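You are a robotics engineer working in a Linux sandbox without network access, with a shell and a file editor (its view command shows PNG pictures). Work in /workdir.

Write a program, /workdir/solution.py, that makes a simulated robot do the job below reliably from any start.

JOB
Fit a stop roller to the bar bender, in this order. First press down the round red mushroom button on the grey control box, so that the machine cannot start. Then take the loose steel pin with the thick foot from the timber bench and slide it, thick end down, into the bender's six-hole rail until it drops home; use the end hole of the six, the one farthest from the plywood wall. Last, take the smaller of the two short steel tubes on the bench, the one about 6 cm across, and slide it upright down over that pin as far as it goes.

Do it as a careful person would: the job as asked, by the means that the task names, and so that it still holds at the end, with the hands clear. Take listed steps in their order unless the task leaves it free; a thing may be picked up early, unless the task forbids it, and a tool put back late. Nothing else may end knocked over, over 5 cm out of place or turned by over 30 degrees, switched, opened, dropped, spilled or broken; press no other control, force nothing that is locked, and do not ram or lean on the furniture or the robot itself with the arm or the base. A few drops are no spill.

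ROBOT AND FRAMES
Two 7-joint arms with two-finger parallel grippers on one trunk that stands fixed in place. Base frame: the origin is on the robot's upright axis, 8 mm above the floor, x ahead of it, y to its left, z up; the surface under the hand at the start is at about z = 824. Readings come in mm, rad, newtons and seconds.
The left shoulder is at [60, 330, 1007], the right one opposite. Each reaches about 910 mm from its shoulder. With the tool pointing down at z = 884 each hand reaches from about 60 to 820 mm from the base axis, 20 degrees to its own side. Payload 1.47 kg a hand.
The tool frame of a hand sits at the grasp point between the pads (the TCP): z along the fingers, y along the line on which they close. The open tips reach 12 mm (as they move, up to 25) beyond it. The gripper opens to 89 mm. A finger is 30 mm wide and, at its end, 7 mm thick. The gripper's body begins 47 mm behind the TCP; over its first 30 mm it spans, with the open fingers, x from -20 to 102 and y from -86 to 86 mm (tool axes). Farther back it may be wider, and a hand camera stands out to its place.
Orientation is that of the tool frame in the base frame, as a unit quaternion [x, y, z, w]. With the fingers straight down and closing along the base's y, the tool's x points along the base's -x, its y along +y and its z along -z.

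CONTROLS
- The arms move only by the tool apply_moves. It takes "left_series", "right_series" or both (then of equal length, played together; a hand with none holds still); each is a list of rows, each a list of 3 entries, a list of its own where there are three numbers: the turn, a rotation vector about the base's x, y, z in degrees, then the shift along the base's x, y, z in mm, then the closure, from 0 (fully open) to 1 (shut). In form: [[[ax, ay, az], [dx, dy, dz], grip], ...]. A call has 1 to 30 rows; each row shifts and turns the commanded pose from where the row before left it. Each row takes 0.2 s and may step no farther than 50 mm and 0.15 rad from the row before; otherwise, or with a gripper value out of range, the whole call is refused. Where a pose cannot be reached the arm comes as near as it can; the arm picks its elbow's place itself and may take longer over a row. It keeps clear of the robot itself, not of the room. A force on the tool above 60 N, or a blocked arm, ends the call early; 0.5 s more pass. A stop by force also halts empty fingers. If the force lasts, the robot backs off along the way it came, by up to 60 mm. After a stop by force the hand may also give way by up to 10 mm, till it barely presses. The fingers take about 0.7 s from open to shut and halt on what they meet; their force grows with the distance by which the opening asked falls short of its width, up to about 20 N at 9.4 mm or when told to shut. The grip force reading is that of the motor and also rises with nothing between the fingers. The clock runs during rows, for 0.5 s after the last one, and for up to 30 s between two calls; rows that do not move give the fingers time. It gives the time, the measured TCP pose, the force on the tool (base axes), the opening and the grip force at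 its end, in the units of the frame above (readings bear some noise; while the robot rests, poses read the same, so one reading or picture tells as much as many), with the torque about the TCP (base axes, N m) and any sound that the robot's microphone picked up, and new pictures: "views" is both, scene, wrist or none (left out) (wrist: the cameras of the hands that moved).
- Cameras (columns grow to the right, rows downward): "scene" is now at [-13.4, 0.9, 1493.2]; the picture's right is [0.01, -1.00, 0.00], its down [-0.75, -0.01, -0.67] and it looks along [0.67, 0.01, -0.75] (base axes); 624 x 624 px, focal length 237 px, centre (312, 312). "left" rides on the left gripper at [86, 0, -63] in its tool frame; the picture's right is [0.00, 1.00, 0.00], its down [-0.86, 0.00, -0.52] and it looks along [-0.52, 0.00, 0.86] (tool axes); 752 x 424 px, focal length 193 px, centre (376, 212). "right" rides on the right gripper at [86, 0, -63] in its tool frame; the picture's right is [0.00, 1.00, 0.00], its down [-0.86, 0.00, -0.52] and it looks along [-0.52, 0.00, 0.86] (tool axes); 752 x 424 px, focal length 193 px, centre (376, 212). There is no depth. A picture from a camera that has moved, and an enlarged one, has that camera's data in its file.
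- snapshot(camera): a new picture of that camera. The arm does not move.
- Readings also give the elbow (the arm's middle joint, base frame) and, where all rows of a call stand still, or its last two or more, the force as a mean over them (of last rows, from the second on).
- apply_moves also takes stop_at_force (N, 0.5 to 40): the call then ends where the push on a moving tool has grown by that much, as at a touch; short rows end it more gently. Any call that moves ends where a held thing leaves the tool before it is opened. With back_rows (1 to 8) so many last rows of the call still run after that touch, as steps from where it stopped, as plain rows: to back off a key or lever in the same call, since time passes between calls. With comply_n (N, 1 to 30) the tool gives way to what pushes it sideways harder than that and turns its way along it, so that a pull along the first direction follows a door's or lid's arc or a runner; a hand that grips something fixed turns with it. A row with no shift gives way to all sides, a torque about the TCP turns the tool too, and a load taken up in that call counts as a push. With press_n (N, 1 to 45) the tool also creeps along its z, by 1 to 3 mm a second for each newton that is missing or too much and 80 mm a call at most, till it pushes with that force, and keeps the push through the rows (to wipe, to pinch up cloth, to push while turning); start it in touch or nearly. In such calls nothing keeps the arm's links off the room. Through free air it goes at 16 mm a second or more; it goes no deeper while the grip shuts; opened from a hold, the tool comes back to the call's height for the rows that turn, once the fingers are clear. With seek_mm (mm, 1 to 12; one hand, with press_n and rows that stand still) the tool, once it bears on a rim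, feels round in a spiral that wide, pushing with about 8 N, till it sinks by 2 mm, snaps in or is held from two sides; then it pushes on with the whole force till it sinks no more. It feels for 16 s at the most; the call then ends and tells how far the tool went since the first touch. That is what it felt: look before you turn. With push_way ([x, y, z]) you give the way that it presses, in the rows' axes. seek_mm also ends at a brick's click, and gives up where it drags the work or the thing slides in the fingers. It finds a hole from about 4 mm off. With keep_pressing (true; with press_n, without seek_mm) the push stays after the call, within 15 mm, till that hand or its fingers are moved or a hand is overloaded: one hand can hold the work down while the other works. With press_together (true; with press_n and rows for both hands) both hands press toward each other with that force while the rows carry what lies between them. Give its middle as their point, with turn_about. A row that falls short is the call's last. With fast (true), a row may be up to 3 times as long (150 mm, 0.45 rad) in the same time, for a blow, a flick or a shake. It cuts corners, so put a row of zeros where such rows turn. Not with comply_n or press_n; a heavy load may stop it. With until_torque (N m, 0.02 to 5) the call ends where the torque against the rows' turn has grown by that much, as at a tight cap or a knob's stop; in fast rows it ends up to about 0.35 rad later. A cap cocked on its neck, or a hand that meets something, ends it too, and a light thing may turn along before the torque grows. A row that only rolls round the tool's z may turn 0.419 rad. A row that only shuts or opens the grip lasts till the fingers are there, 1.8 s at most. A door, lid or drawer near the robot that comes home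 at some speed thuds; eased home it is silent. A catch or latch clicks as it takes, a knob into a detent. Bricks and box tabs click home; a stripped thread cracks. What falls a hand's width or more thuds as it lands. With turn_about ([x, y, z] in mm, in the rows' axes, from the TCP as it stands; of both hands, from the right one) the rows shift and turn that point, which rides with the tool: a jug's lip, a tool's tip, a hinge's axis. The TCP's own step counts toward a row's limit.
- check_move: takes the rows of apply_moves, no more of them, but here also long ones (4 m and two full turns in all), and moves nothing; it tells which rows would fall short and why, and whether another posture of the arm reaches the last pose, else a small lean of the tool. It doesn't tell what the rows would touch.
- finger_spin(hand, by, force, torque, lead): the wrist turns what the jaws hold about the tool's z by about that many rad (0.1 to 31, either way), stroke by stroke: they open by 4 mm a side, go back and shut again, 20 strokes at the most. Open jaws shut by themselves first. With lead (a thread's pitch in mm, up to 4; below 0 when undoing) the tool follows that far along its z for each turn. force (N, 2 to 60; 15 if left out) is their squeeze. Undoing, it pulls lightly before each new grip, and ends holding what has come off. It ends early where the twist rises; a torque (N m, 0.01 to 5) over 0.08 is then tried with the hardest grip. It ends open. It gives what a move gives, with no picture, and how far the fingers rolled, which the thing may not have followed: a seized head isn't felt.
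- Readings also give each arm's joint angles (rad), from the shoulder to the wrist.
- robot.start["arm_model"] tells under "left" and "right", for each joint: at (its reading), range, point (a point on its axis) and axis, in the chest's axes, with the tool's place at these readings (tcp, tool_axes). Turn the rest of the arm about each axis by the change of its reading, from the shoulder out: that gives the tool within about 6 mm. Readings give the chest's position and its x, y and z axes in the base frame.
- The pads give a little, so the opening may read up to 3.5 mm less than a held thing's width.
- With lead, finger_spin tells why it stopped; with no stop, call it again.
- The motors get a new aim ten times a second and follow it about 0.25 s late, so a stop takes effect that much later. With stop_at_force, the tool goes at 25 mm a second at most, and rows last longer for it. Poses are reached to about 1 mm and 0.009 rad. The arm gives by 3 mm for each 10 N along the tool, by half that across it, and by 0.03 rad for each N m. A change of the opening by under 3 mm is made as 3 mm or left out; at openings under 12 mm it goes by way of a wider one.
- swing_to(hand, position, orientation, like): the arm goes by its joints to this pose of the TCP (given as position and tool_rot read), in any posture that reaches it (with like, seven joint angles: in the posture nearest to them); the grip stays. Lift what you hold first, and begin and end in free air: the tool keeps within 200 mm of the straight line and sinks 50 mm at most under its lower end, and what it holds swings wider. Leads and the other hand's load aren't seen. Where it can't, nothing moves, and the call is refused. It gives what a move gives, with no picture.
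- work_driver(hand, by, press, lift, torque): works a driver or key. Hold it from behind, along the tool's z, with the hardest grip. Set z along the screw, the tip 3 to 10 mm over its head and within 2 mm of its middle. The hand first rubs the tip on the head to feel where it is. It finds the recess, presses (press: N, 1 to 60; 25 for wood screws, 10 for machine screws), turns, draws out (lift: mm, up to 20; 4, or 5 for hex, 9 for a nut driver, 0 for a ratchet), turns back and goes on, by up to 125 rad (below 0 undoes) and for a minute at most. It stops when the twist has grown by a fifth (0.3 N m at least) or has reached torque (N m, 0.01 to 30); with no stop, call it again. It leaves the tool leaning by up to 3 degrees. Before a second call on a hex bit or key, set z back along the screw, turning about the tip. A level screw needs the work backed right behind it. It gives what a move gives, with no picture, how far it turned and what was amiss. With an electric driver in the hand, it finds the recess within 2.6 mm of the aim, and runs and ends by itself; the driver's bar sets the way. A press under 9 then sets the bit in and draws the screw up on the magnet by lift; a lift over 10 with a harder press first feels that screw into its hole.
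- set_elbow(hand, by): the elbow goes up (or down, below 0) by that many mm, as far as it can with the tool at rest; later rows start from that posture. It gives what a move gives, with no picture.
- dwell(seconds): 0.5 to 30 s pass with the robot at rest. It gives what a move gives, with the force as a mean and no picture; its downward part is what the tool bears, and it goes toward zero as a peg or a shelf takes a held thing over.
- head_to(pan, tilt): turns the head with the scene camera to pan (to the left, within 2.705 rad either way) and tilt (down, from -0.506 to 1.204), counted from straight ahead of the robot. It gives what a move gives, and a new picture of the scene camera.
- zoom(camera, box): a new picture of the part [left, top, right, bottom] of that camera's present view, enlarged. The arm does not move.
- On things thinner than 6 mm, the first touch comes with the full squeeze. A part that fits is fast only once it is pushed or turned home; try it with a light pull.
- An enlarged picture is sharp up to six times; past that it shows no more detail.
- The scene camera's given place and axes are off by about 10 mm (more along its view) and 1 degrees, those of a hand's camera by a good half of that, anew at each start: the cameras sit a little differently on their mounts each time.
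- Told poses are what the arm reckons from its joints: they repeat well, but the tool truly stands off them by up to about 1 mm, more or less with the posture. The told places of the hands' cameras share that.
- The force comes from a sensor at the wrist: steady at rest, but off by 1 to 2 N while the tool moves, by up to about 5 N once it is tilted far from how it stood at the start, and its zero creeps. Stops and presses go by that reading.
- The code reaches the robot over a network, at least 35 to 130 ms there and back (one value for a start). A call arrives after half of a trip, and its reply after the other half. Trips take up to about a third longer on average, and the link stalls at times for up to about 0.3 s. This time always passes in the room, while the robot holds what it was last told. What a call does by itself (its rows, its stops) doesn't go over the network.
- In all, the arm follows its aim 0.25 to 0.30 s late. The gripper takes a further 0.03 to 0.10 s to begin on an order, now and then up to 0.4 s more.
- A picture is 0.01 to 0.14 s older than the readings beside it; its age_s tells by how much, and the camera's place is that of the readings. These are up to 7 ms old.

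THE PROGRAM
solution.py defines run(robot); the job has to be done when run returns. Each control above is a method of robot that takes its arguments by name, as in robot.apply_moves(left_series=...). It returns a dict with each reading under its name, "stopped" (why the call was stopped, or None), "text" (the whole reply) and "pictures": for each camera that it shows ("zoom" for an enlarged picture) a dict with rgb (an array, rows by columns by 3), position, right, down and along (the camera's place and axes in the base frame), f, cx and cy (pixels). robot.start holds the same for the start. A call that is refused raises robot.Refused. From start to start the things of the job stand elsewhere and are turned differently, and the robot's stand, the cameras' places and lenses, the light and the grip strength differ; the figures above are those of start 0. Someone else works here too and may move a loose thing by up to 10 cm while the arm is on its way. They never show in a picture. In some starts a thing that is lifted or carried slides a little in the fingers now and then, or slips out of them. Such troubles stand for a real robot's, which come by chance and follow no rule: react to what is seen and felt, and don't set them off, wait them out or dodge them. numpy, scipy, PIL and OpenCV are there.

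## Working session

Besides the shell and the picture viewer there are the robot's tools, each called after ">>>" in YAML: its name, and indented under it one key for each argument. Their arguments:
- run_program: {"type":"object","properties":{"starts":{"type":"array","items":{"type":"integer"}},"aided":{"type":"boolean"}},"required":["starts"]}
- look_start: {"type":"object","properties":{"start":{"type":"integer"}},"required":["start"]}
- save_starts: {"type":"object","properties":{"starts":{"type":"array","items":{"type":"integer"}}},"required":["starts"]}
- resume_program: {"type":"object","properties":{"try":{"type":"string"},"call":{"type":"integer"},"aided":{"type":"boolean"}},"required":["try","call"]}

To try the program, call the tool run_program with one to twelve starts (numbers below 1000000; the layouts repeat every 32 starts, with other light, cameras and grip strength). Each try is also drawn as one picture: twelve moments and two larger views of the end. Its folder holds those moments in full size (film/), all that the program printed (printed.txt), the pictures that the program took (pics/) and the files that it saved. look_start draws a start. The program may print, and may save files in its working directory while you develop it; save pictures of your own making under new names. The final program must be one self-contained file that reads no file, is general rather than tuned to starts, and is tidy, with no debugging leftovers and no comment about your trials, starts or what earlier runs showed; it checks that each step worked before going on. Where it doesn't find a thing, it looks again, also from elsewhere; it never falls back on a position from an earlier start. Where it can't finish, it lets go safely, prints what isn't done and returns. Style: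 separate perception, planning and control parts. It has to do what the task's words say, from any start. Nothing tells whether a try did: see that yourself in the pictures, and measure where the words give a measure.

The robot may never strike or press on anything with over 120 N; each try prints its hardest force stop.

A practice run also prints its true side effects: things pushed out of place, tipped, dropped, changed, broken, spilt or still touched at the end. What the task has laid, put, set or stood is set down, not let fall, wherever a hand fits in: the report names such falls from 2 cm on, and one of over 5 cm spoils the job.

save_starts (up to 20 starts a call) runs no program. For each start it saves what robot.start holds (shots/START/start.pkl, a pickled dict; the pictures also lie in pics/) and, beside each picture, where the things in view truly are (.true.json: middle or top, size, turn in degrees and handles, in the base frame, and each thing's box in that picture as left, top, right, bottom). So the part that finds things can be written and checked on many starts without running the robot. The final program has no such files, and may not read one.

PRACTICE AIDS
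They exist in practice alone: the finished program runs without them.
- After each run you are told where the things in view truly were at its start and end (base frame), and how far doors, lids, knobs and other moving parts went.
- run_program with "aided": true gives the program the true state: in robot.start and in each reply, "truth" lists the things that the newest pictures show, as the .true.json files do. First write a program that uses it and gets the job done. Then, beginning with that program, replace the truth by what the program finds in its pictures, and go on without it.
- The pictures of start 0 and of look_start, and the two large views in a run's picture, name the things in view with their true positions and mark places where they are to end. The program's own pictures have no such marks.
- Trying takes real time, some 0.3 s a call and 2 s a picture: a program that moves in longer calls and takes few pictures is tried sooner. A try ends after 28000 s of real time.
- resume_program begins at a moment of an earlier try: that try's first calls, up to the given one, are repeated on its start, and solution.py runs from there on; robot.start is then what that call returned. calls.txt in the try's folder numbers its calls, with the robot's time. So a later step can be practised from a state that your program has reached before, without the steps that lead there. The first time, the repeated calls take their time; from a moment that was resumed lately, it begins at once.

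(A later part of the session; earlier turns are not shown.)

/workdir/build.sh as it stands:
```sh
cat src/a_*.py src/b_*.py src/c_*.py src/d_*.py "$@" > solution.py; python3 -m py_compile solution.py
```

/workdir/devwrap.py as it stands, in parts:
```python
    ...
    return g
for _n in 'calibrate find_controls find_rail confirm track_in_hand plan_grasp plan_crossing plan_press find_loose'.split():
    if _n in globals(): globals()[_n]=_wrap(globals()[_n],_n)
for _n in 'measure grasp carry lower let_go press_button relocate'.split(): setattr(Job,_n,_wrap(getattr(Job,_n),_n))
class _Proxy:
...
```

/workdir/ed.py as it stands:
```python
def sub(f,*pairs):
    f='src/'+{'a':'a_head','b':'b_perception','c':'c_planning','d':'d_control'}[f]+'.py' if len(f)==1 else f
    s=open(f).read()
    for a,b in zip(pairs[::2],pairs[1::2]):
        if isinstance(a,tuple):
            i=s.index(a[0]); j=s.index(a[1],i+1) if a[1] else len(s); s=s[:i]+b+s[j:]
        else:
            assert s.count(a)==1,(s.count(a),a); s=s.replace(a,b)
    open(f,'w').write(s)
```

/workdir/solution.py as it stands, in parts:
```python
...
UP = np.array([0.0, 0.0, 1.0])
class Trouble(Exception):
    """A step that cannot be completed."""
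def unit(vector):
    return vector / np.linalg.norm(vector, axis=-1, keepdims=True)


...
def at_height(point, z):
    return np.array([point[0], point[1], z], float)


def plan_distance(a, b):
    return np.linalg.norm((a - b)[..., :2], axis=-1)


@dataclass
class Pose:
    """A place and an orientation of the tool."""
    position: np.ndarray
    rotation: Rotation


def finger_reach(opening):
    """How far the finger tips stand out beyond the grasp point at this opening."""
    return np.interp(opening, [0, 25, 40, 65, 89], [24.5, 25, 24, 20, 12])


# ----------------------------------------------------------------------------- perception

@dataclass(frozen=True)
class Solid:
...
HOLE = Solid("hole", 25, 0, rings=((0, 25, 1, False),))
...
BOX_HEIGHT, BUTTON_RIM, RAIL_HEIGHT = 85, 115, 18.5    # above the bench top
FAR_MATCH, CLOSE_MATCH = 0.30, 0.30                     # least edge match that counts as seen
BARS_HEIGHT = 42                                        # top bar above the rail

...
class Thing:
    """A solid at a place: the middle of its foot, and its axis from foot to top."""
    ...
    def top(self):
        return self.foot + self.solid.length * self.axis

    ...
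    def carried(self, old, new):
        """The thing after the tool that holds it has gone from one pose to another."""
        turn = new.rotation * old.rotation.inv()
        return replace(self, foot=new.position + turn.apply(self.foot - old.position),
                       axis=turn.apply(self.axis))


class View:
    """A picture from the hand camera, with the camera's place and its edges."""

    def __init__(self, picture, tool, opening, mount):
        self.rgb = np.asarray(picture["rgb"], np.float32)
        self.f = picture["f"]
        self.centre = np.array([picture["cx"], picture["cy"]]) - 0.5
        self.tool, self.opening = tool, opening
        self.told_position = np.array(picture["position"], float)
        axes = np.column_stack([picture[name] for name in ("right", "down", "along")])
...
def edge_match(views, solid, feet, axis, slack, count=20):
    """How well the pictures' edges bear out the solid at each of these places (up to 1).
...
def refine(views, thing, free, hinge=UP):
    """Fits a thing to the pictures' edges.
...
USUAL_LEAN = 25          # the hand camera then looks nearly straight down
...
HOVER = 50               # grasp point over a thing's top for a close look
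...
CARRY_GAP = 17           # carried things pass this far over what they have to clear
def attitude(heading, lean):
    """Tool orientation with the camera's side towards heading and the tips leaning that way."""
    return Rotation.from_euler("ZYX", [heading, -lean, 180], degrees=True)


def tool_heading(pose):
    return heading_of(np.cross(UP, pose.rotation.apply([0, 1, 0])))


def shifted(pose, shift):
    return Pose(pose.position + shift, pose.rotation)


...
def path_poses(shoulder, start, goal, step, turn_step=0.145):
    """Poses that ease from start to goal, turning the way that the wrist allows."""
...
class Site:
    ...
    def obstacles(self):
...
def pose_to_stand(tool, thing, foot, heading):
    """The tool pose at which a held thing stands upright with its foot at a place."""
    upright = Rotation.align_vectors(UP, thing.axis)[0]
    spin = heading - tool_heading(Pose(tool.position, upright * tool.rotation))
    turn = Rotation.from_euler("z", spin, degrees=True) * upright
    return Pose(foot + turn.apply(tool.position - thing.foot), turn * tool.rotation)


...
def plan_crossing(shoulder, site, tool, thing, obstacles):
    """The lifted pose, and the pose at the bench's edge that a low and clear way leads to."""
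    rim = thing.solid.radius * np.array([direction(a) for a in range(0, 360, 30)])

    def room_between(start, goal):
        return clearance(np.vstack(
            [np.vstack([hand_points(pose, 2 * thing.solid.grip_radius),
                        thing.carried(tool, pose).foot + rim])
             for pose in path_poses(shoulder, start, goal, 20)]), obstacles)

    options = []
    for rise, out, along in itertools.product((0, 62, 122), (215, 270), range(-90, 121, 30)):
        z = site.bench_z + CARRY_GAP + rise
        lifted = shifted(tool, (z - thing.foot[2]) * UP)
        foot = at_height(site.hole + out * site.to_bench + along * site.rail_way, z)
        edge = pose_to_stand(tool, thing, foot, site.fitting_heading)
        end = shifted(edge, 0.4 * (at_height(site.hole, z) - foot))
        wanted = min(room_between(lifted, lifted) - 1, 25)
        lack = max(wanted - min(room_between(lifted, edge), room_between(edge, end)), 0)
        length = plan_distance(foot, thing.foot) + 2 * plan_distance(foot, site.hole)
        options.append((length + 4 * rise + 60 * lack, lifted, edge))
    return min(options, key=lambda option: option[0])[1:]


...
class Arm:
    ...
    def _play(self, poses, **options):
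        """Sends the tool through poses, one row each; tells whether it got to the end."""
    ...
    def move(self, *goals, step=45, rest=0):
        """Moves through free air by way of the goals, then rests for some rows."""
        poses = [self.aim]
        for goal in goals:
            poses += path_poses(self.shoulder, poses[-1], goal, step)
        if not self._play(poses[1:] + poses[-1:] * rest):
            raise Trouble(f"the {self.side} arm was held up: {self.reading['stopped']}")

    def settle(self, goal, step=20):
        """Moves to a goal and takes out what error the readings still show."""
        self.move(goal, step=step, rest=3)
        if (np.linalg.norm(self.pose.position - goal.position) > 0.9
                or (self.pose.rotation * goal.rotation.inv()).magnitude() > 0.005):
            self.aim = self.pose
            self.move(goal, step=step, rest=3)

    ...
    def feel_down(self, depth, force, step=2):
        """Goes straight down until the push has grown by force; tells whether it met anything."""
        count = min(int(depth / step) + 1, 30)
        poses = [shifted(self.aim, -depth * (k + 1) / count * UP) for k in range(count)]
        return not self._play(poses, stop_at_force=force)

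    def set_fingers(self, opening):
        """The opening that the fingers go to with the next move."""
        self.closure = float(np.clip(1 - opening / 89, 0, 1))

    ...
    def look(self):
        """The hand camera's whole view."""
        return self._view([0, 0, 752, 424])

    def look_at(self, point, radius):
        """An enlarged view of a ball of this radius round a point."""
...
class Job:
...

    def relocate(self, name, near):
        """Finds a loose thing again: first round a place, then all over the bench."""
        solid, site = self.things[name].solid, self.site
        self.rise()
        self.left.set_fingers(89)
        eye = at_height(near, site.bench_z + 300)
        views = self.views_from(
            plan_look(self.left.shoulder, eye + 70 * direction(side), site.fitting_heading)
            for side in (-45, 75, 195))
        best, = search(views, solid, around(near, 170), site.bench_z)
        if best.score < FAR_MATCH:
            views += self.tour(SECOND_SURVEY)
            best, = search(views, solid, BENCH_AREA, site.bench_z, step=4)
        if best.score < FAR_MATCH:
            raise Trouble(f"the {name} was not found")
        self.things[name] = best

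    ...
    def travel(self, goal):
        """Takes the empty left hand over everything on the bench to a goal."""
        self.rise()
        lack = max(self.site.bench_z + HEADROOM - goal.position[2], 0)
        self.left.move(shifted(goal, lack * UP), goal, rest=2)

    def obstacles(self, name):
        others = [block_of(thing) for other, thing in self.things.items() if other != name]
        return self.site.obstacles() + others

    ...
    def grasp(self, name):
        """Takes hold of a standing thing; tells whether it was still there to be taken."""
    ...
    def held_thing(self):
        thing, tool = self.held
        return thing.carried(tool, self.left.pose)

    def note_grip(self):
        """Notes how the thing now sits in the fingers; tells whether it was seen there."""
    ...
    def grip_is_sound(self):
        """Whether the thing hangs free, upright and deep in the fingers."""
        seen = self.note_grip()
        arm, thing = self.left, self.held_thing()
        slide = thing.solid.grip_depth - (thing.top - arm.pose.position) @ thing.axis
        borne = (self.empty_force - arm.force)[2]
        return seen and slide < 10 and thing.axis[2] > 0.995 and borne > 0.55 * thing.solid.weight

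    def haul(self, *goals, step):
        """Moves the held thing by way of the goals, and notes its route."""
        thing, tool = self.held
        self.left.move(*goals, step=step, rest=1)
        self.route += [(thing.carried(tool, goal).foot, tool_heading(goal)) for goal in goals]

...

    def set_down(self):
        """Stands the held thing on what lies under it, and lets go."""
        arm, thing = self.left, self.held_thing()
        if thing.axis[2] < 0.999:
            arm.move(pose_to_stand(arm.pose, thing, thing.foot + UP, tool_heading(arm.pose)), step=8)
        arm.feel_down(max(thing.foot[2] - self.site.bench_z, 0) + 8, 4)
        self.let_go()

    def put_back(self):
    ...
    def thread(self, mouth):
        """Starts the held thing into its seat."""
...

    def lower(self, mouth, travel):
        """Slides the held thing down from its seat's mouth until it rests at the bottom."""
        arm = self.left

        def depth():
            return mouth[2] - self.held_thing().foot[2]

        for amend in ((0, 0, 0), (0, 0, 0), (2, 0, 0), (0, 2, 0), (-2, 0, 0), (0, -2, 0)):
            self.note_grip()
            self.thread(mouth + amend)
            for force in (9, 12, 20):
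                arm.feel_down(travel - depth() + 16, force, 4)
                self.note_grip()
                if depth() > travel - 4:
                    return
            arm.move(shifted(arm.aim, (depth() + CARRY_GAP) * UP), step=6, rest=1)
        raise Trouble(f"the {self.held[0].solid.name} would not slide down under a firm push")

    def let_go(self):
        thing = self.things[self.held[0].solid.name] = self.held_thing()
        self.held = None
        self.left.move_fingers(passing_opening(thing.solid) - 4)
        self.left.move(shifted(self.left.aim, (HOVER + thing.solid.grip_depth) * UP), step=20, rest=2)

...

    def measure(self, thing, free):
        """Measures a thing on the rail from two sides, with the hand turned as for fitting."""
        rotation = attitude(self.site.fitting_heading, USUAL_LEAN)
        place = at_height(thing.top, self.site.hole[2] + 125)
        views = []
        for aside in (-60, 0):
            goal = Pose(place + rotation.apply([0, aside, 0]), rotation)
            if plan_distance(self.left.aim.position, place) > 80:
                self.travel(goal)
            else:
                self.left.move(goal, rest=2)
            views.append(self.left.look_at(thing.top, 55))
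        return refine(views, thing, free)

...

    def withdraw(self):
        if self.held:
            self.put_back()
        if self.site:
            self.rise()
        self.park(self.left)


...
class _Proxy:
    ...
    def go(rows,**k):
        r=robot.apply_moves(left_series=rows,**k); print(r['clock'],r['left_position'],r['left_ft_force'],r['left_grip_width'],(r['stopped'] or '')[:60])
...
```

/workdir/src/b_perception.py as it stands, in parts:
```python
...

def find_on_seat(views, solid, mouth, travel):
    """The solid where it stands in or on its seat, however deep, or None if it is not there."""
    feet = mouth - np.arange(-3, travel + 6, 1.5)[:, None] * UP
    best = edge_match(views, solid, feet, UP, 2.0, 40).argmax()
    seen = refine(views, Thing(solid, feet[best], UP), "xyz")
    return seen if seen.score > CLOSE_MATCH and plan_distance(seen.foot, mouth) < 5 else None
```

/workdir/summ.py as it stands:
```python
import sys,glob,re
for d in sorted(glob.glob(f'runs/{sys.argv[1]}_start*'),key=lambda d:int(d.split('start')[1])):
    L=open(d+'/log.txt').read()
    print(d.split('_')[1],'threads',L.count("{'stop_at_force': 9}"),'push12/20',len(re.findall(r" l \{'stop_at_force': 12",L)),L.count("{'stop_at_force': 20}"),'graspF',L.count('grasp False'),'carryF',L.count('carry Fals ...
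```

```bash
cd /workdir && python3 - <<'E'
from ed import sub
sub('b',
"FAR_MATCH, CLOSE_MATCH = 0.30, 0.30                     # least edge match that counts as seen\n",
"MATCH, PARTIAL_MATCH = 0.30, 0.24                       # least edge match that counts as seen\n",
'''class View:
''','''@dataclass
class Seat:
    """Where a thing's foot enters its fit, and how far it then goes down."""
    mouth: np.ndarray
    travel: float

    def depth(self, thing):
        return self.mouth[2] - thing.foot[2]

    def holds(self, thing):
        return thing is not None and self.depth(thing) > self.travel - 4.5


class View:
''',
('def find_on_seat',None),
'''def find_on_seat(views, solid, seat):
    """The solid where it stands in or on its seat, however deep, or None if it is not there."""
    feet = seat.mouth - np.arange(-3, seat.travel + 6, 1.5)[:, None] * UP
    best = edge_match(views, solid, feet, UP, 2.0, 40).argmax()
    seen = refine(views, Thing(solid, feet[best], UP), "xyz")
    return seen if seen.score > PARTIAL_MATCH and plan_distance(seen.foot, seat.mouth) < 5 else None
''')
sub('d',
'''    def set_fingers(self''','''    def feel_way(self, goal, force):
        """Goes to a goal until the push has grown by force; tells whether it met anything."""
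        return not self._play(path_poses(self.shoulder, self.aim, goal, 20), stop_at_force=force)

    def set_fingers(self''',
('    def haul(self','    def set_down'),
'''    def note_route(self, *poses):
        thing, tool = self.held
        self.route += [(thing.carried(tool, pose).foot, tool_heading(pose)) for pose in poses]

    def haul(self, goal):
        """Moves the held thing, stopping if its pull changes; tells whether the grip held."""
        for _ in range(5):
            stopped = self.left.feel_way(goal, 3.5)
            if not self.grip_is_sound():
                return False
            if not stopped:
                self.note_route(goal)
                return True
        return False

    def hoist(self, z):
        """Lifts the held thing's foot to a height; tells whether the grip held."""
        goal = shifted(self.left.aim, max(z - self.held_thing().foot[2], 0) * UP)
        self.left.move(goal, step=8, rest=1)
        self.note_route(goal)
        return self.grip_is_sound()

    def pose_over(self, point, gap):
        """The pose that holds the thing upright with its foot this far over a point."""
        thing, tool = self.held
        return pose_to_stand(tool, thing, point + gap * UP, self.site.fitting_heading)

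    def carry(self, seat):
        """Brings the held thing to just above its seat's mouth; gives up if the grip fails."""
        arm, thing = self.left, self.held_thing()
        z, edge = plan_crossing(arm.shoulder, self.site, arm.pose, thing,
                                self.obstacles(thing.solid.name))
        if not (self.hoist(z) and self.haul(edge) and self.hoist(self.site.hole[2] + CARRY_GAP)):
            return False
        over = self.pose_over(seat.mouth, CARRY_GAP)
        short = shifted(over, 90 * unit(at_height(edge.position - over.position, 0)))
        arm.move(short, over, step=35, rest=1)
        self.note_route(short, over)
        return True

''',
('    def lower(self','    def let_go'),
'''    def reached_bottom(self, seat):
        """Whether the held thing is all the way down, by feel or else by a look."""
        thing = self.held_thing()
        if seat.holds(thing):
            return True
        return seat.holds(find_on_seat([self.left.look_at(thing.top - 25 * UP, 62)],
                                       thing.solid, seat))

    def lower(self, seat):
        """Slides the held thing down from its seat's mouth until it rests at the bottom."""
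        arm = self.left
        for amend in ((0, 0, 0), (0, 0, 0), (2, 0, 0), (0, 2, 0), (-2, 0, 0), (0, -2, 0)):
            self.note_grip()
            if seat.depth(self.held_thing()) > -8:
                self.hoist(seat.mouth[2] + CARRY_GAP)
            self.thread(seat.mouth + amend)
            for force in (9, 12, 20):
                arm.feel_down(seat.travel - seat.depth(self.held_thing()) + 16, force, 4)
                if self.reached_bottom(seat):
                    return
            rise = seat.depth(self.held_thing()) + CARRY_GAP
            arm.move(shifted(arm.aim, rise * UP), step=6, rest=1)
        raise Trouble(f"the {self.held[0].solid.name} would not slide down under a firm push")

''',
('    def measure(self','    def withdraw'),
'''    def views_of(self, point, height):
        """Views of a place on the rail from two sides, with the hand turned as for fitting."""
        rotation = attitude(self.site.fitting_heading, USUAL_LEAN)
        views = []
        for aside in (-60, 0):
            goal = Pose(point + height * UP + rotation.apply([0, aside, 0]), rotation)
            if plan_distance(self.left.aim.position, point) > 80:
                self.travel(goal)
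            else:
                self.left.move(goal, rest=2)
            views.append(self.left.look_at(point, 55))
        return views

    def is_home(self, name, seat):
        """Looks whether a thing that was last at its seat now sits all the way down."""
        thing = self.things[name]
        if plan_distance(thing.foot, seat.mouth) > 40:
            return False
        views = self.views_of(at_height(seat.mouth, thing.top[2]), HOVER + 5)
        seen = find_on_seat(views, thing.solid, seat)
        self.things[name] = seen or thing
        return seat.holds(seen)

    def attempt(self, name, seat):
        """One go at fetching a thing and seating it, which ends with the hand empty."""
        if self.things[name].score < MATCH or not self.grasp(name):
            return
        try:
            if self.carry(seat):
                self.lower(seat)
            else:
                print(f"The {name} slid in the fingers; taking it afresh.")
                self.set_down()
        except Slipped:
            print(f"The {name} slipped out of the fingers; looking for it.")
        self.let_go()

    def bring(self, name, seat):
        """Seats a thing, going after it again if it is moved or slips."""
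        for _ in range(8):
            self.attempt(name, seat)
            if self.is_home(name, seat):
                print(f"The {name} is home, {seat.depth(self.things[name]):.0f} mm down.")
                return
            self.relocate(name)
        raise Trouble(f"the {name} could not be seated")

    def fit_pin(self):
        hole = refine(self.views_of(self.site.hole, 125), Thing(HOLE, self.site.hole, UP), "xyzr")
        if hole.score < MATCH:
            raise Trouble("the end hole was not seen from close by")
        self.site.hole = hole.foot
        self.bring("pin", Seat(hole.foot, HOLE_DEPTH))

    def fit_tube(self):
        self.bring("tube", Seat(self.things["pin"].top, SHANK_LENGTH))

''',
'''        arm.feel_down(max(thing.foot[2] - self.site.bench_z, 0) + 8, 4)
        self.let_go()
''','''        arm.feel_down(max(thing.foot[2] - self.site.bench_z, 0) + 8, 4)
''',
'"""Stands the held thing on what lies under it, and lets go."""','"""Stands the held thing on what lies under it."""',
'''step=20)
        self.set_down()
''','''step=20)
        self.set_down()
        self.let_go()
''',
'''    def relocate(self, name, near):
        """Finds a loose thing again: first round a place, then all over the bench."""
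        solid, site = self.things[name].solid, self.site
''','''    def relocate(self, name):
        """Finds a loose thing again: first round its last place, then all over the bench."""
        solid, near, site = self.things[name].solid, self.things[name].middle, self.site
''')
sub('b',"BARS_HEIGHT = 42 ","HOLE_DEPTH, SHANK_LENGTH = 50, 62                       # the pin's and the tube's way down\nBARS_HEIGHT = 42 ")
sub('c','''    """The lifted pose, and the pose at the bench's edge that a low and clear way leads to."""''',
'''    """A low and clear way over the bench: the foot's height, and the pose at the bench's edge."""''',
"options.append((length + 4 * rise + 60 * lack, lifted, edge))","options.append((length + 4 * rise + 60 * lack, z, edge))")
sub('devwrap.py',"'measure grasp carry lower let_go press_button relocate'","'is_home grasp carry lower let_go press_button relocate'","plan_press find_loose","plan_press find_loose find_on_seat")
E
sed -i 's/FAR_MATCH/MATCH/g; s/CLOSE_MATCH/MATCH/g' src/*.py; sed -i "s/.replace('The pin stands'.*\[-250:\])/.replace('The pin is home,','P').replace('mm down.','').replace('The tube is home,','T')[-250:])/" summ.py; sh build.sh devwrap.py; grep -n "MATCH" solution.py | head -20
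```

```text
93:MATCH, PARTIAL_MATCH = 0.30, 0.24                       # least edge match that counts as seen
446:    return seen if seen.score > MATCH else None
466:    return seen if seen.score > MATCH else None
474:    return seen if seen.score > PARTIAL_MATCH and plan_distance(seen.foot, seat.mouth) < 5 else None
878:        if best.score < MATCH:
881:        if best.score < MATCH:
1104:        if self.things[name].score < MATCH or not self.grasp(name):
1128:        if hole.score < MATCH:
```

>>> run_program:
  starts: [15,40,42,43,44,45,47,69,70,71,73,74]
  aided: true

```text
start 15: the program ran to its end; ended at 186 s after 81 calls; force stops 0; side effects: none; picture: runs/021_start15/film.png
truly, at the start (base frame, mm): emergency stop middle [683.0, -280.0, 949.0], slid to 0.0 (shut 0.0, open 8.0); spare stop pin middle [559.0, -64.0, 899.0], turned -120.0 degrees; first pin rail hole top [516.0, 374.0, 807.0], turned -1.0 degrees; small roller bush middle [362.0, -67.0, 866.0], turned -167.0 degrees
truly, at the end (base frame, mm): emergency stop middle [683.0, -280.0, 941.0], slid to 8.0 (shut 0.0, open 8.0); spare stop pin middle [517.0, 374.0, 867.0], turned -135.0 degrees; first pin rail hole top [516.0, 374.0, 807.0], turned -1.0 degrees; small roller bush middle [518.0, 374.0, 892.0], turned -171.0 degrees; thin straight rod middle [589.0, -670.0, 842.0], turned -1.0 degrees; mains isolator middle [686.0, -100.0, 936.0], turned to 0.0 degrees (shut 0.0, open 90.0); thin feed roller middle [714.0, 226.0, 836.0], turned to 0.0 degrees (shut 0.0, open 360.0)
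truly, parts that move: emergency stop slides from 0 (shut) to 8 (open) mm: 0 at the start, 0 to 8 on the way, 8 at the end; mains isolator turns from 0 (shut) to 90 (open) degrees: 0 at the start, 0 to 0 on the way, 0 at the end; bend angle dial turns from 0 (shut) to 100 (open) degrees: 50 at the start, 50 to 50 on the way, 50 at the end; return key slides from 0 (shut) to 5 (open) mm: -0 at the start, -0 to -0 on the way, -0 at the end; large open stirrup leg turns from 0 (shut) to 50 (open) degrees: 0 at the start, 0 to 0 on the way, 0 at the end; large open stirrup leg turns from 0 (shut) to 50 (open) degrees: 0 at the start, 0 to 0 on the way, 0 at the end; rusty large open stirrup leg turns from 0 (shut) to 50 (open) degrees: 0 at the start, 0 to 0 on the way, 0 at the end; large open stirrup leg turns from 0 (shut) to 50 (open) degrees: -0 at the start, -0 to -0 on the way, -0 at the end
The pin is home, 50 mm down.
The tube is home, 63 mm down.

start 40: the program ran to its end; ended at 181 s after 81 calls; force stops 0; side effects: none; picture: runs/021_start40/film.png
truly, at the start (base frame, mm): emergency stop middle [721.0, -200.0, 939.0], slid to 0.0 (shut 0.0, open 8.0); spare stop pin middle [505.0, 86.0, 889.0], turned -33.0 degrees; first pin rail hole top [476.0, 429.0, 797.0], turned 6.0 degrees; small roller bush middle [434.0, -12.0, 856.0], turned -73.0 degrees
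truly, at the end (base frame, mm): emergency stop middle [721.0, -200.0, 931.0], slid to 8.0 (shut 0.0, open 8.0); spare stop pin middle [477.0, 429.0, 857.0], turned -33.0 degrees; first pin rail hole top [476.0, 429.0, 797.0], turned 6.0 degrees; small roller bush middle [477.0, 429.0, 882.0], turned -73.0 degrees; mains isolator middle [702.0, -21.0, 926.0], turned to 0.0 degrees (shut 0.0, open 90.0)
truly, parts that move: emergency stop slides from 0 (shut) to 8 (open) mm: 0 at the start, 0 to 8 on the way, 8 at the end; return key slides from 0 (shut) to 5 (open) mm: -0 at the start, -0 to -0 on the way, -0 at the end; mains isolator turns from 0 (shut) to 90 (open) degrees: 0 at the start, 0 to 0 on the way, 0 at the end; bend angle dial turns from 0 (shut) to 100 (open) degrees: 50 at the start, 50 to 50 on the way, 50 at the end; thin feed roller turns from 0 (shut) to 360 (open) degrees: 0 at the start, 0 to 0 on the way, 0 at the end; large open stirrup leg turns from 0 (shut) to 50 (open) degrees: 0 at the start, 0 to 0 on the way, 0 at the end; run pedal turns from 0 (shut) to 12 (open) degrees: -0 at the start, -0 to -0 on the way, -0 at the end; large open stirrup leg turns from 0 (shut) to 50 (open) degrees: 0 at the start, 0 to 0 on the way, 0 at the end
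The pin is home, 50 mm down.
The tube is home, 61 mm down.

start 42: the program ran to its end; ended at 176 s after 89 calls; force stops 0; side effects: none; picture: runs/021_start42/film.png
truly, at the start (base frame, mm): emergency stop middle [731.0, -262.0, 943.0], slid to 0.0 (shut 0.0, open 8.0); spare stop pin middle [367.0, 166.0, 893.0], turned -136.0 degrees; first pin rail hole top [543.0, 387.0, 801.0], turned 1.0 degrees; small roller bush middle [462.0, -28.0, 862.0], turned -126.0 degrees
truly, at the end (base frame, mm): emergency stop middle [731.0, -262.0, 935.0], slid to 8.0 (shut 0.0, open 8.0); spare stop pin middle [543.0, 386.0, 861.0], turned -104.0 degrees; first pin rail hole top [543.0, 387.0, 801.0], turned 1.0 degrees; small roller bush middle [543.0, 386.0, 888.0], turned -126.0 degrees
truly, parts that move: emergency stop slides from 0 (shut) to 8 (open) mm: 0 at the start, 0 to 8 on the way, 8 at the end; mains isolator turns from 0 (shut) to 90 (open) degrees: 0 at the start, 0 to 0 on the way, 0 at the end; return key slides from 0 (shut) to 5 (open) mm: -0 at the start, -0 to -0 on the way, -0 at the end; bend angle dial turns from 0 (shut) to 100 (open) degrees: 50 at the start, 50 to 50 on the way, 50 at the end; large open stirrup leg turns from 0 (shut) to 50 (open) degrees: 0 at the start, 0 to 0 on the way, 0 at the end; large open stirrup leg turns from 0 (shut) to 50 (open) degrees: -0 at the start, -0 to -0 on the way, -0 at the end; rusty large open stirrup leg turns from 0 (shut) to 50 (open) degrees: 0 at the start, 0 to 0 on the way, 0 at the end; large open stirrup leg turns from 0 (shut) to 50 (open) degrees: -0 at the start, -0 to -0 on the way, -0 at the end
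The pin is home, 49 mm down.
The tube is home, 60 mm down.

start 43: the program ran to its end; ended at 170 s after 82 calls; force stops 0; side effects: none; picture: runs/021_start43/film.png
truly, at the start (base frame, mm): emergency stop middle [749.0, -254.0, 936.0], slid to 0.0 (shut 0.0, open 8.0); spare stop pin middle [659.0, 147.0, 886.0], turned -108.0 degrees; first pin rail hole top [541.0, 388.0, 794.0], turned 3.0 degrees; small roller bush middle [621.0, 32.0, 855.0], turned 35.0 degrees
truly, at the end (base frame, mm): emergency stop middle [749.0, -254.0, 928.0], slid to 8.0 (shut 0.0, open 8.0); spare stop pin middle [541.0, 389.0, 854.0], turned -107.0 degrees; first pin rail hole top [541.0, 388.0, 794.0], turned 3.0 degrees; small roller bush middle [540.0, 388.0, 881.0], turned 36.0 degrees
truly, parts that move: emergency stop slides from 0 (shut) to 8 (open) mm: 0 at the start, 0 to 8 on the way, 8 at the end; mains isolator turns from 0 (shut) to 90 (open) degrees: 0 at the start, 0 to 0 on the way, 0 at the end; return key slides from 0 (shut) to 5 (open) mm: -0 at the start, -0 to -0 on the way, -0 at the end; bend angle dial turns from 0 (shut) to 100 (open) degrees: 50 at the start, 50 to 50 on the way, 50 at the end; large open stirrup leg turns from 0 (shut) to 50 (open) degrees: 0 at the start, 0 to 0 on the way, 0 at the end; large open stirrup leg turns from 0 (shut) to 50 (open) degrees: 0 at the start, 0 to 0 on the way, 0 at the end; rusty large open stirrup leg turns from 0 (shut) to 50 (open) degrees: 0 at the start, 0 to 0 on the way, 0 at the end; large open stirrup leg turns from 0 (shut) to 50 (open) degrees: -0 at the start, -0 to -0 on the way, -0 at the end
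The pin is home, 49 mm down.
The tube is home, 62 mm down.

start 44: the program ran to its end; ended at 188 s after 90 calls; force stops 0; side effects: none; picture: runs/021_start44/film.png
truly, at the start (base frame, mm): emergency stop middle [640.0, -365.0, 952.0], slid to 0.0 (shut 0.0, open 8.0); spare stop pin middle [372.0, -33.0, 902.0], turned -54.0 degrees; first pin rail hole top [541.0, 303.0, 810.0], turned -7.0 degrees; small roller bush middle [483.0, -235.0, 869.0], turned -8.0 degrees; return key middle [575.0, -358.0, 934.0], slid to -0.0 (shut 0.0, open 5.0)
truly, at the end (base frame, mm): emergency stop middle [640.0, -365.0, 944.0], slid to 8.0 (shut 0.0, open 8.0); spare stop pin middle [540.0, 303.0, 870.0], turned -55.0 degrees; first pin rail hole top [541.0, 303.0, 810.0], turned -7.0 degrees; small roller bush middle [541.0, 303.0, 895.0], turned -8.0 degrees; tape measure middle [563.0, -507.0, 873.0], turned 13.0 degrees; thin straight rod middle [505.0, -743.0, 845.0], turned -7.0 degrees; large open stirrup leg middle [429.0, 494.0, 901.0], turned to 0.0 degrees (shut 0.0, open 50.0); return key middle [575.0, -358.0, 934.0], slid to -0.0 (shut 0.0, open 5.0); rusty thin straight rod middle [539.0, -753.0, 845.0], turned -7.0 degrees; large open stirrup leg middle [429.0, 495.0, 889.0], turned to 0.0 degrees (shut 0.0, open 50.0); rusty large open stirrup leg middle [429.0, 493.0, 877.0], turned to 0.0 degrees (shut 0.0, open 50.0); large open stirrup leg middle [429.0, 496.0, 865.0], turned to -0.0 degrees (shut 0.0, open 50.0); thin straight rod middle [573.0, -763.0, 845.0], turned -7.0 degrees; thin feed roller middle [722.0, 135.0, 839.0], turned to 0.0 degrees (shut 0.0, open 360.0)
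truly, parts that move: emergency stop slides from 0 (shut) to 8 (open) mm: 0 at the start, 0 to 8 on the way, 8 at the end; return key slides from 0 (shut) to 5 (open) mm: -0 at the start, -0 to -0 on the way, -0 at the end; mains isolator turns from 0 (shut) to 90 (open) degrees: 0 at the start, 0 to 0 on the way, 0 at the end; bend angle dial turns from 0 (shut) to 100 (open) degrees: 50 at the start, 50 to 50 on the way, 50 at the end; large open stirrup leg turns from 0 (shut) to 50 (open) degrees: 0 at the start, 0 to 0 on the way, 0 at the end; large open stirrup leg turns from 0 (shut) to 50 (open) degrees: 0 at the start, 0 to 0 on the way, 0 at the end; rusty large open stirrup leg turns from 0 (shut) to 50 (open) degrees: 0 at the start, 0 to 0 on the way, 0 at the end; large open stirrup leg turns from 0 (shut) to 50 (open) degrees: -0 at the start, -0 to -0 on the way, -0 at the end
The pin is home, 50 mm down.
The tube is home, 62 mm down.

start 45: the program ran to its end; ended at 187 s after 80 calls; force stops 0; side effects: none; picture: runs/021_start45/film.png
truly, at the start (base frame, mm): emergency stop middle [764.0, -254.0, 941.0], slid to 0.0 (shut 0.0, open 8.0); spare stop pin middle [551.0, -59.0, 891.0], turned 69.0 degrees; first pin rail hole top [522.0, 376.0, 799.0], turned 6.0 degrees; small roller bush middle [426.0, -100.0, 861.0], turned 138.0 degrees
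truly, at the end (base frame, mm): emergency stop middle [764.0, -254.0, 933.0], slid to 8.0 (shut 0.0, open 8.0); spare stop pin middle [521.0, 375.0, 859.0], turned 70.0 degrees; first pin rail hole top [522.0, 376.0, 799.0], turned 6.0 degrees; small roller bush middle [522.0, 376.0, 887.0], turned 138.0 degrees
truly, parts that move: emergency stop slides from 0 (shut) to 8 (open) mm: 0 at the start, 0 to 8 on the way, 8 at the end; mains isolator turns from 0 (shut) to 90 (open) degrees: 0 at the start, 0 to 0 on the way, 0 at the end; return key slides from 0 (shut) to 5 (open) mm: -0 at the start, -0 to -0 on the way, -0 at the end; bend angle dial turns from 0 (shut) to 100 (open) degrees: 50 at the start, 50 to 50 on the way, 50 at the end; large open stirrup leg turns from 0 (shut) to 50 (open) degrees: 0 at the start, 0 to 0 on the way, 0 at the end; large open stirrup leg turns from 0 (shut) to 50 (open) degrees: 0 at the start, 0 to 0 on the way, 0 at the end; rusty large open stirrup leg turns from 0 (shut) to 50 (open) degrees: 0 at the start, 0 to 0 on the way, 0 at the end; large open stirrup leg turns from 0 (shut) to 50 (open) degrees: -0 at the start, -0 to -0 on the way, 0 at the end
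The pin is home, 50 mm down.
The tube is home, 62 mm down.

start 47: the program ran to its end; ended at 181 s after 78 calls; force stops 0; side effects: none; picture: runs/021_start47/film.png
truly, at the start (base frame, mm): emergency stop middle [683.0, -280.0, 949.0], slid to 0.0 (shut 0.0, open 8.0); spare stop pin middle [559.0, -64.0, 899.0], turned -120.0 degrees; first pin rail hole top [516.0, 374.0, 807.0], turned -1.0 degrees; small roller bush middle [362.0, -67.0, 866.0], turned -167.0 degrees; return key middle [618.0, -279.0, 931.0], slid to -0.0 (shut 0.0, open 5.0)
truly, at the end (base frame, mm): emergency stop middle [683.0, -280.0, 941.0], slid to 8.0 (shut 0.0, open 8.0); spare stop pin middle [517.0, 374.0, 867.0], turned -134.0 degrees; first pin rail hole top [516.0, 374.0, 807.0], turned -1.0 degrees; small roller bush middle [517.0, 374.0, 892.0], turned -167.0 degrees; thin straight rod middle [589.0, -670.0, 842.0], turned -1.0 degrees; mains isolator middle [686.0, -100.0, 936.0], turned to 0.0 degrees (shut 0.0, open 90.0); thin feed roller middle [714.0, 226.0, 836.0], turned to 0.0 degrees (shut 0.0, open 360.0)
truly, parts that move: emergency stop slides from 0 (shut) to 8 (open) mm: 0 at the start, 0 to 8 on the way, 8 at the end; return key slides from 0 (shut) to 5 (open) mm: -0 at the start, -0 to -0 on the way, -0 at the end; mains isolator turns from 0 (shut) to 90 (open) degrees: 0 at the start, 0 to 0 on the way, 0 at the end; bend angle dial turns from 0 (shut) to 100 (open) degrees: 50 at the start, 50 to 50 on the way, 50 at the end; large open stirrup leg turns from 0 (shut) to 50 (open) degrees: 0 at the start, 0 to 0 on the way, 0 at the end; large open stirrup leg turns from 0 (shut) to 50 (open) degrees: -0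 at the start, -0 to -0 on the way, -0 at the end; rusty large open stirrup leg turns from 0 (shut) to 50 (open) degrees: 0 at the start, 0 to 0 on the way, 0 at the end; large open stirrup leg turns from 0 (shut) to 50 (open) degrees: -0 at the start, -0 to -0 on the way, -0 at the end
The pin is home, 51 mm down.
The tube is home, 63 mm down.

start 69: the program ran to its end; ended at 198 s after 89 calls; force stops 0; side effects: none; picture: runs/021_start69/film.png
truly, at the start (base frame, mm): emergency stop middle [727.0, -289.0, 936.0], slid to 0.0 (shut 0.0, open 8.0); spare stop pin middle [679.0, 10.0, 886.0], turned 121.0 degrees; first pin rail hole top [512.0, 350.0, 794.0], turned 4.0 degrees; small roller bush middle [442.0, -113.0, 853.0], turned -69.0 degrees
truly, at the end (base frame, mm): emergency stop middle [727.0, -289.0, 928.0], slid to 8.0 (shut 0.0, open 8.0); spare stop pin middle [511.0, 349.0, 854.0], turned 120.0 degrees; first pin rail hole top [512.0, 350.0, 794.0], turned 4.0 degrees; small roller bush middle [512.0, 350.0, 879.0], turned -69.0 degrees; large open stirrup leg middle [368.0, 519.0, 885.0], turned to 0.0 degrees (shut 0.0, open 50.0)
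truly, parts that move: emergency stop slides from 0 (shut) to 8 (open) mm: 0 at the start, 0 to 8 on the way, 8 at the end; mains isolator turns from 0 (shut) to 90 (open) degrees: 0 at the start, 0 to 0 on the way, 0 at the end; bend angle dial turns from 0 (shut) to 100 (open) degrees: 50 at the start, 50 to 50 on the way, 50 at the end; return key slides from 0 (shut) to 5 (open) mm: -0 at the start, -0 to -0 on the way, -0 at the end; large open stirrup leg turns from 0 (shut) to 50 (open) degrees: 0 at the start, 0 to 0 on the way, 0 at the end; large open stirrup leg turns from 0 (shut) to 50 (open) degrees: -0 at the start, -0 to -0 on the way, -0 at the end; rusty large open stirrup leg turns from 0 (shut) to 50 (open) degrees: 0 at the start, 0 to 0 on the way, 0 at the end; large open stirrup leg turns from 0 (shut) to 50 (open) degrees: -0 at the start, -0 to -0 on the way, -0 at the end
The pin is home, 49 mm down.
The tube is home, 61 mm down.

start 70: the program ran to its end; ended at 282 s after 154 calls; force stops 0; side effects: none; picture: runs/021_start70/film.png
truly, at the start (base frame, mm): emergency stop middle [674.0, -308.0, 946.0], slid to 0.0 (shut 0.0, open 8.0); spare stop pin middle [639.0, -28.0, 896.0], turned -31.0 degrees; first pin rail hole top [464.0, 334.0, 804.0], turned 3.0 degrees; small roller bush middle [456.0, -198.0, 863.0], turned -137.0 degrees; return key middle [610.0, -311.0, 928.0], slid to -0.0 (shut 0.0, open 5.0); mains isolator middle [665.0, -128.0, 933.0], turned to 0.0 degrees (shut 0.0, open 90.0); bend angle dial middle [669.0, -218.0, 933.0], turned to 50.0 degrees (shut 0.0, open 100.0)
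truly, at the end (base frame, mm): emergency stop middle [674.0, -308.0, 938.0], slid to 8.0 (shut 0.0, open 8.0); spare stop pin middle [465.0, 333.0, 864.0], turned -4.0 degrees; first pin rail hole top [464.0, 334.0, 804.0], turned 3.0 degrees; small roller bush middle [465.0, 333.0, 889.0], turned -137.0 degrees; thin feed roller middle [672.0, 199.0, 833.0], turned to 0.0 degrees (shut 0.0, open 360.0); large open stirrup leg middle [321.0, 504.0, 895.0], turned to 0.0 degrees (shut 0.0, open 50.0); large open stirrup leg middle [321.0, 505.0, 883.0], turned to 0.0 degrees (shut 0.0, open 50.0); mains isolator middle [665.0, -128.0, 933.0], turned to 0.0 degrees (shut 0.0, open 90.0); rusty large open stirrup leg middle [322.0, 503.0, 871.0], turned to 0.0 degrees (shut 0.0, open 50.0)
truly, parts that move: emergency stop slides from 0 (shut) to 8 (open) mm: 0 at the start, 0 to 8 on the way, 8 at the end; return key slides from 0 (shut) to 5 (open) mm: -0 at the start, -0 to -0 on the way, -0 at the end; mains isolator turns from 0 (shut) to 90 (open) degrees: 0 at the start, 0 to 0 on the way, 0 at the end; bend angle dial turns from 0 (shut) to 100 (open) degrees: 50 at the start, 50 to 50 on the way, 50 at the end; large open stirrup leg turns from 0 (shut) to 50 (open) degrees: 0 at the start, 0 to 0 on the way, 0 at the end; large open stirrup leg turns from 0 (shut) to 50 (open) degrees: 0 at the start, 0 to 0 on the way, 0 at the end; rusty large open stirrup leg turns from 0 (shut) to 50 (open) degrees: 0 at the start, 0 to 0 on the way, 0 at the end; large open stirrup leg turns from 0 (shut) to 50 (open) degrees: -0 at the start, -0 to -0 on the way, -0 at the end
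The pin is home, 49 mm down.
The tube slid in the fingers; taking it afresh.
The tube slid in the fingers; taking it afresh.
The tube slid in the fingers; taking it afresh.
The tube is home, 62 mm down.

start 71: the program ran to its end; ended at 368 s after 212 calls; force stops 0; side effects: none; picture: runs/021_start71/film.png
truly, at the start (base frame, mm): emergency stop middle [668.0, -288.0, 941.0], slid to 0.0 (shut 0.0, open 8.0); spare stop pin middle [356.0, 141.0, 891.0], turned 89.0 degrees; first pin rail hole top [455.0, 353.0, 799.0], turned 3.0 degrees; small roller bush middle [424.0, -210.0, 860.0], turned -120.0 degrees
truly, at the end (base frame, mm): emergency stop middle [668.0, -288.0, 933.0], slid to 8.0 (shut 0.0, open 8.0); spare stop pin middle [456.0, 352.0, 859.0], turned 117.0 degrees; first pin rail hole top [455.0, 353.0, 799.0], turned 3.0 degrees; small roller bush middle [457.0, 353.0, 886.0], turned -118.0 degrees; thin feed roller middle [664.0, 219.0, 828.0], turned to 0.0 degrees (shut 0.0, open 360.0); mains isolator middle [658.0, -108.0, 928.0], turned to 0.0 degrees (shut 0.0, open 90.0); thin straight rod middle [602.0, -683.0, 834.0], turned 3.0 degrees
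truly, parts that move: emergency stop slides from 0 (shut) to 8 (open) mm: 0 at the start, 0 to 8 on the way, 8 at the end; mains isolator turns from 0 (shut) to 90 (open) degrees: 0 at the start, 0 to 0 on the way, 0 at the end; bend angle dial turns from 0 (shut) to 100 (open) degrees: 50 at the start, 50 to 50 on the way, 50 at the end; return key slides from 0 (shut) to 5 (open) mm: -0 at the start, -0 to -0 on the way, -0 at the end; large open stirrup leg turns from 0 (shut) to 50 (open) degrees: 0 at the start, 0 to 0 on the way, 0 at the end; thin feed roller turns from 0 (shut) to 360 (open) degrees: 0 at the start, 0 to 0 on the way, 0 at the end; large open stirrup leg turns from 0 (shut) to 50 (open) degrees: -0 at the start, -0 to -0 on the way, -0 at the end; rusty large open stirrup leg turns from 0 (shut) to 50 (open) degrees: 0 at the start, 0 to 0 on the way, 0 at the end
The pin slid in the fingers; taking it afresh.
The pin slid in the fingers; taking it afresh.
The pin slid in the fingers; taking it afresh.
The pin slid in the fingers; taking it afresh.
The pin slid in the fingers; taking it afresh.
The pin slid in the fingers; taking it afresh.
The pin is home, 49 mm down.
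The tube slid in the fingers; taking it afresh.
The tube is home, 63 mm down.

start 73: the program ran to its end; ended at 172 s after 81 calls; force stops 0; side effects: none; picture: runs/021_start73/film.png
truly, at the start (base frame, mm): emergency stop middle [734.0, -283.0, 939.0], slid to 0.0 (shut 0.0, open 8.0); spare stop pin middle [589.0, 5.0, 889.0], turned 88.0 degrees; first pin rail hole top [485.0, 345.0, 797.0], turned 7.0 degrees; small roller bush middle [437.0, -60.0, 857.0], turned -5.0 degrees
truly, at the end (base frame, mm): emergency stop middle [734.0, -283.0, 931.0], slid to 8.0 (shut 0.0, open 8.0); spare stop pin middle [484.0, 344.0, 857.0], turned 89.0 degrees; first pin rail hole top [485.0, 345.0, 797.0], turned 7.0 degrees; small roller bush middle [486.0, 344.0, 883.0], turned -5.0 degrees; large open stirrup leg middle [332.0, 506.0, 887.0], turned to 0.0 degrees (shut 0.0, open 50.0); thin feed roller middle [700.0, 223.0, 826.0], turned to 0.0 degrees (shut 0.0, open 360.0); large open stirrup leg middle [332.0, 507.0, 875.0], turned to 0.0 degrees (shut 0.0, open 50.0)
truly, parts that move: emergency stop slides from 0 (shut) to 8 (open) mm: 0 at the start, 0 to 8 on the way, 8 at the end; mains isolator turns from 0 (shut) to 90 (open) degrees: 0 at the start, 0 to 0 on the way, 0 at the end; bend angle dial turns from 0 (shut) to 100 (open) degrees: 50 at the start, 50 to 50 on the way, 50 at the end; return key slides from 0 (shut) to 5 (open) mm: -0 at the start, -0 to -0 on the way, -0 at the end; large open stirrup leg turns from 0 (shut) to 50 (open) degrees: -0 at the start, -0 to -0 on the way, -0 at the end; large open stirrup leg turns from 0 (shut) to 50 (open) degrees: -0 at the start, -0 to -0 on the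 way, -0 at the end; rusty large open stirrup leg turns from 0 (shut) to 50 (open) degrees: 0 at the start, 0 to 0 on the way, 0 at the end; large open stirrup leg turns from 0 (shut) to 50 (open) degrees: -0 at the start, -0 to -0 on the way, -0 at the end
The pin is home, 50 mm down.
The tube is home, 61 mm down.

start 74: the program ran to its end; ended at 175 s after 81 calls; force stops 0; side effects: none; picture: runs/021_start74/film.png
truly, at the start (base frame, mm): emergency stop middle [731.0, -262.0, 943.0], slid to 0.0 (shut 0.0, open 8.0); spare stop pin middle [367.0, 166.0, 893.0], turned -136.0 degrees; first pin rail hole top [543.0, 387.0, 801.0], turned 1.0 degrees; small roller bush middle [462.0, -28.0, 862.0], turned -126.0 degrees; return key middle [666.0, -263.0, 925.0], slid to -0.0 (shut 0.0, open 5.0)
truly, at the end (base frame, mm): emergency stop middle [731.0, -262.0, 935.0], slid to 8.0 (shut 0.0, open 8.0); spare stop pin middle [543.0, 387.0, 861.0], turned -107.0 degrees; first pin rail hole top [543.0, 387.0, 801.0], turned 1.0 degrees; small roller bush middle [543.0, 387.0, 888.0], turned -127.0 degrees
truly, parts that move: emergency stop slides from 0 (shut) to 8 (open) mm: 0 at the start, 0 to 8 on the way, 8 at the end; return key slides from 0 (shut) to 5 (open) mm: -0 at the start, -0 to -0 on the way, -0 at the end; mains isolator turns from 0 (shut) to 90 (open) degrees: 0 at the start, 0 to 0 on the way, 0 at the end; bend angle dial turns from 0 (shut) to 100 (open) degrees: 50 at the start, 50 to 50 on the way, 50 at the end; large open stirrup leg turns from 0 (shut) to 50 (open) degrees: 0 at the start, 0 to 0 on the way, 0 at the end; large open stirrup leg turns from 0 (shut) to 50 (open) degrees: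 0 at the start, 0 to 0 on the way, 0 at the end; rusty large open stirrup leg turns from 0 (shut) to 50 (open) degrees: 0 at the start, 0 to 0 on the way, 0 at the end; large open stirrup leg turns from 0 (shut) to 50 (open) degrees: -0 at the start, -0 to -0 on the way, -0 at the end
The pin is home, 49 mm down.
The tube is home, 62 mm down.
```

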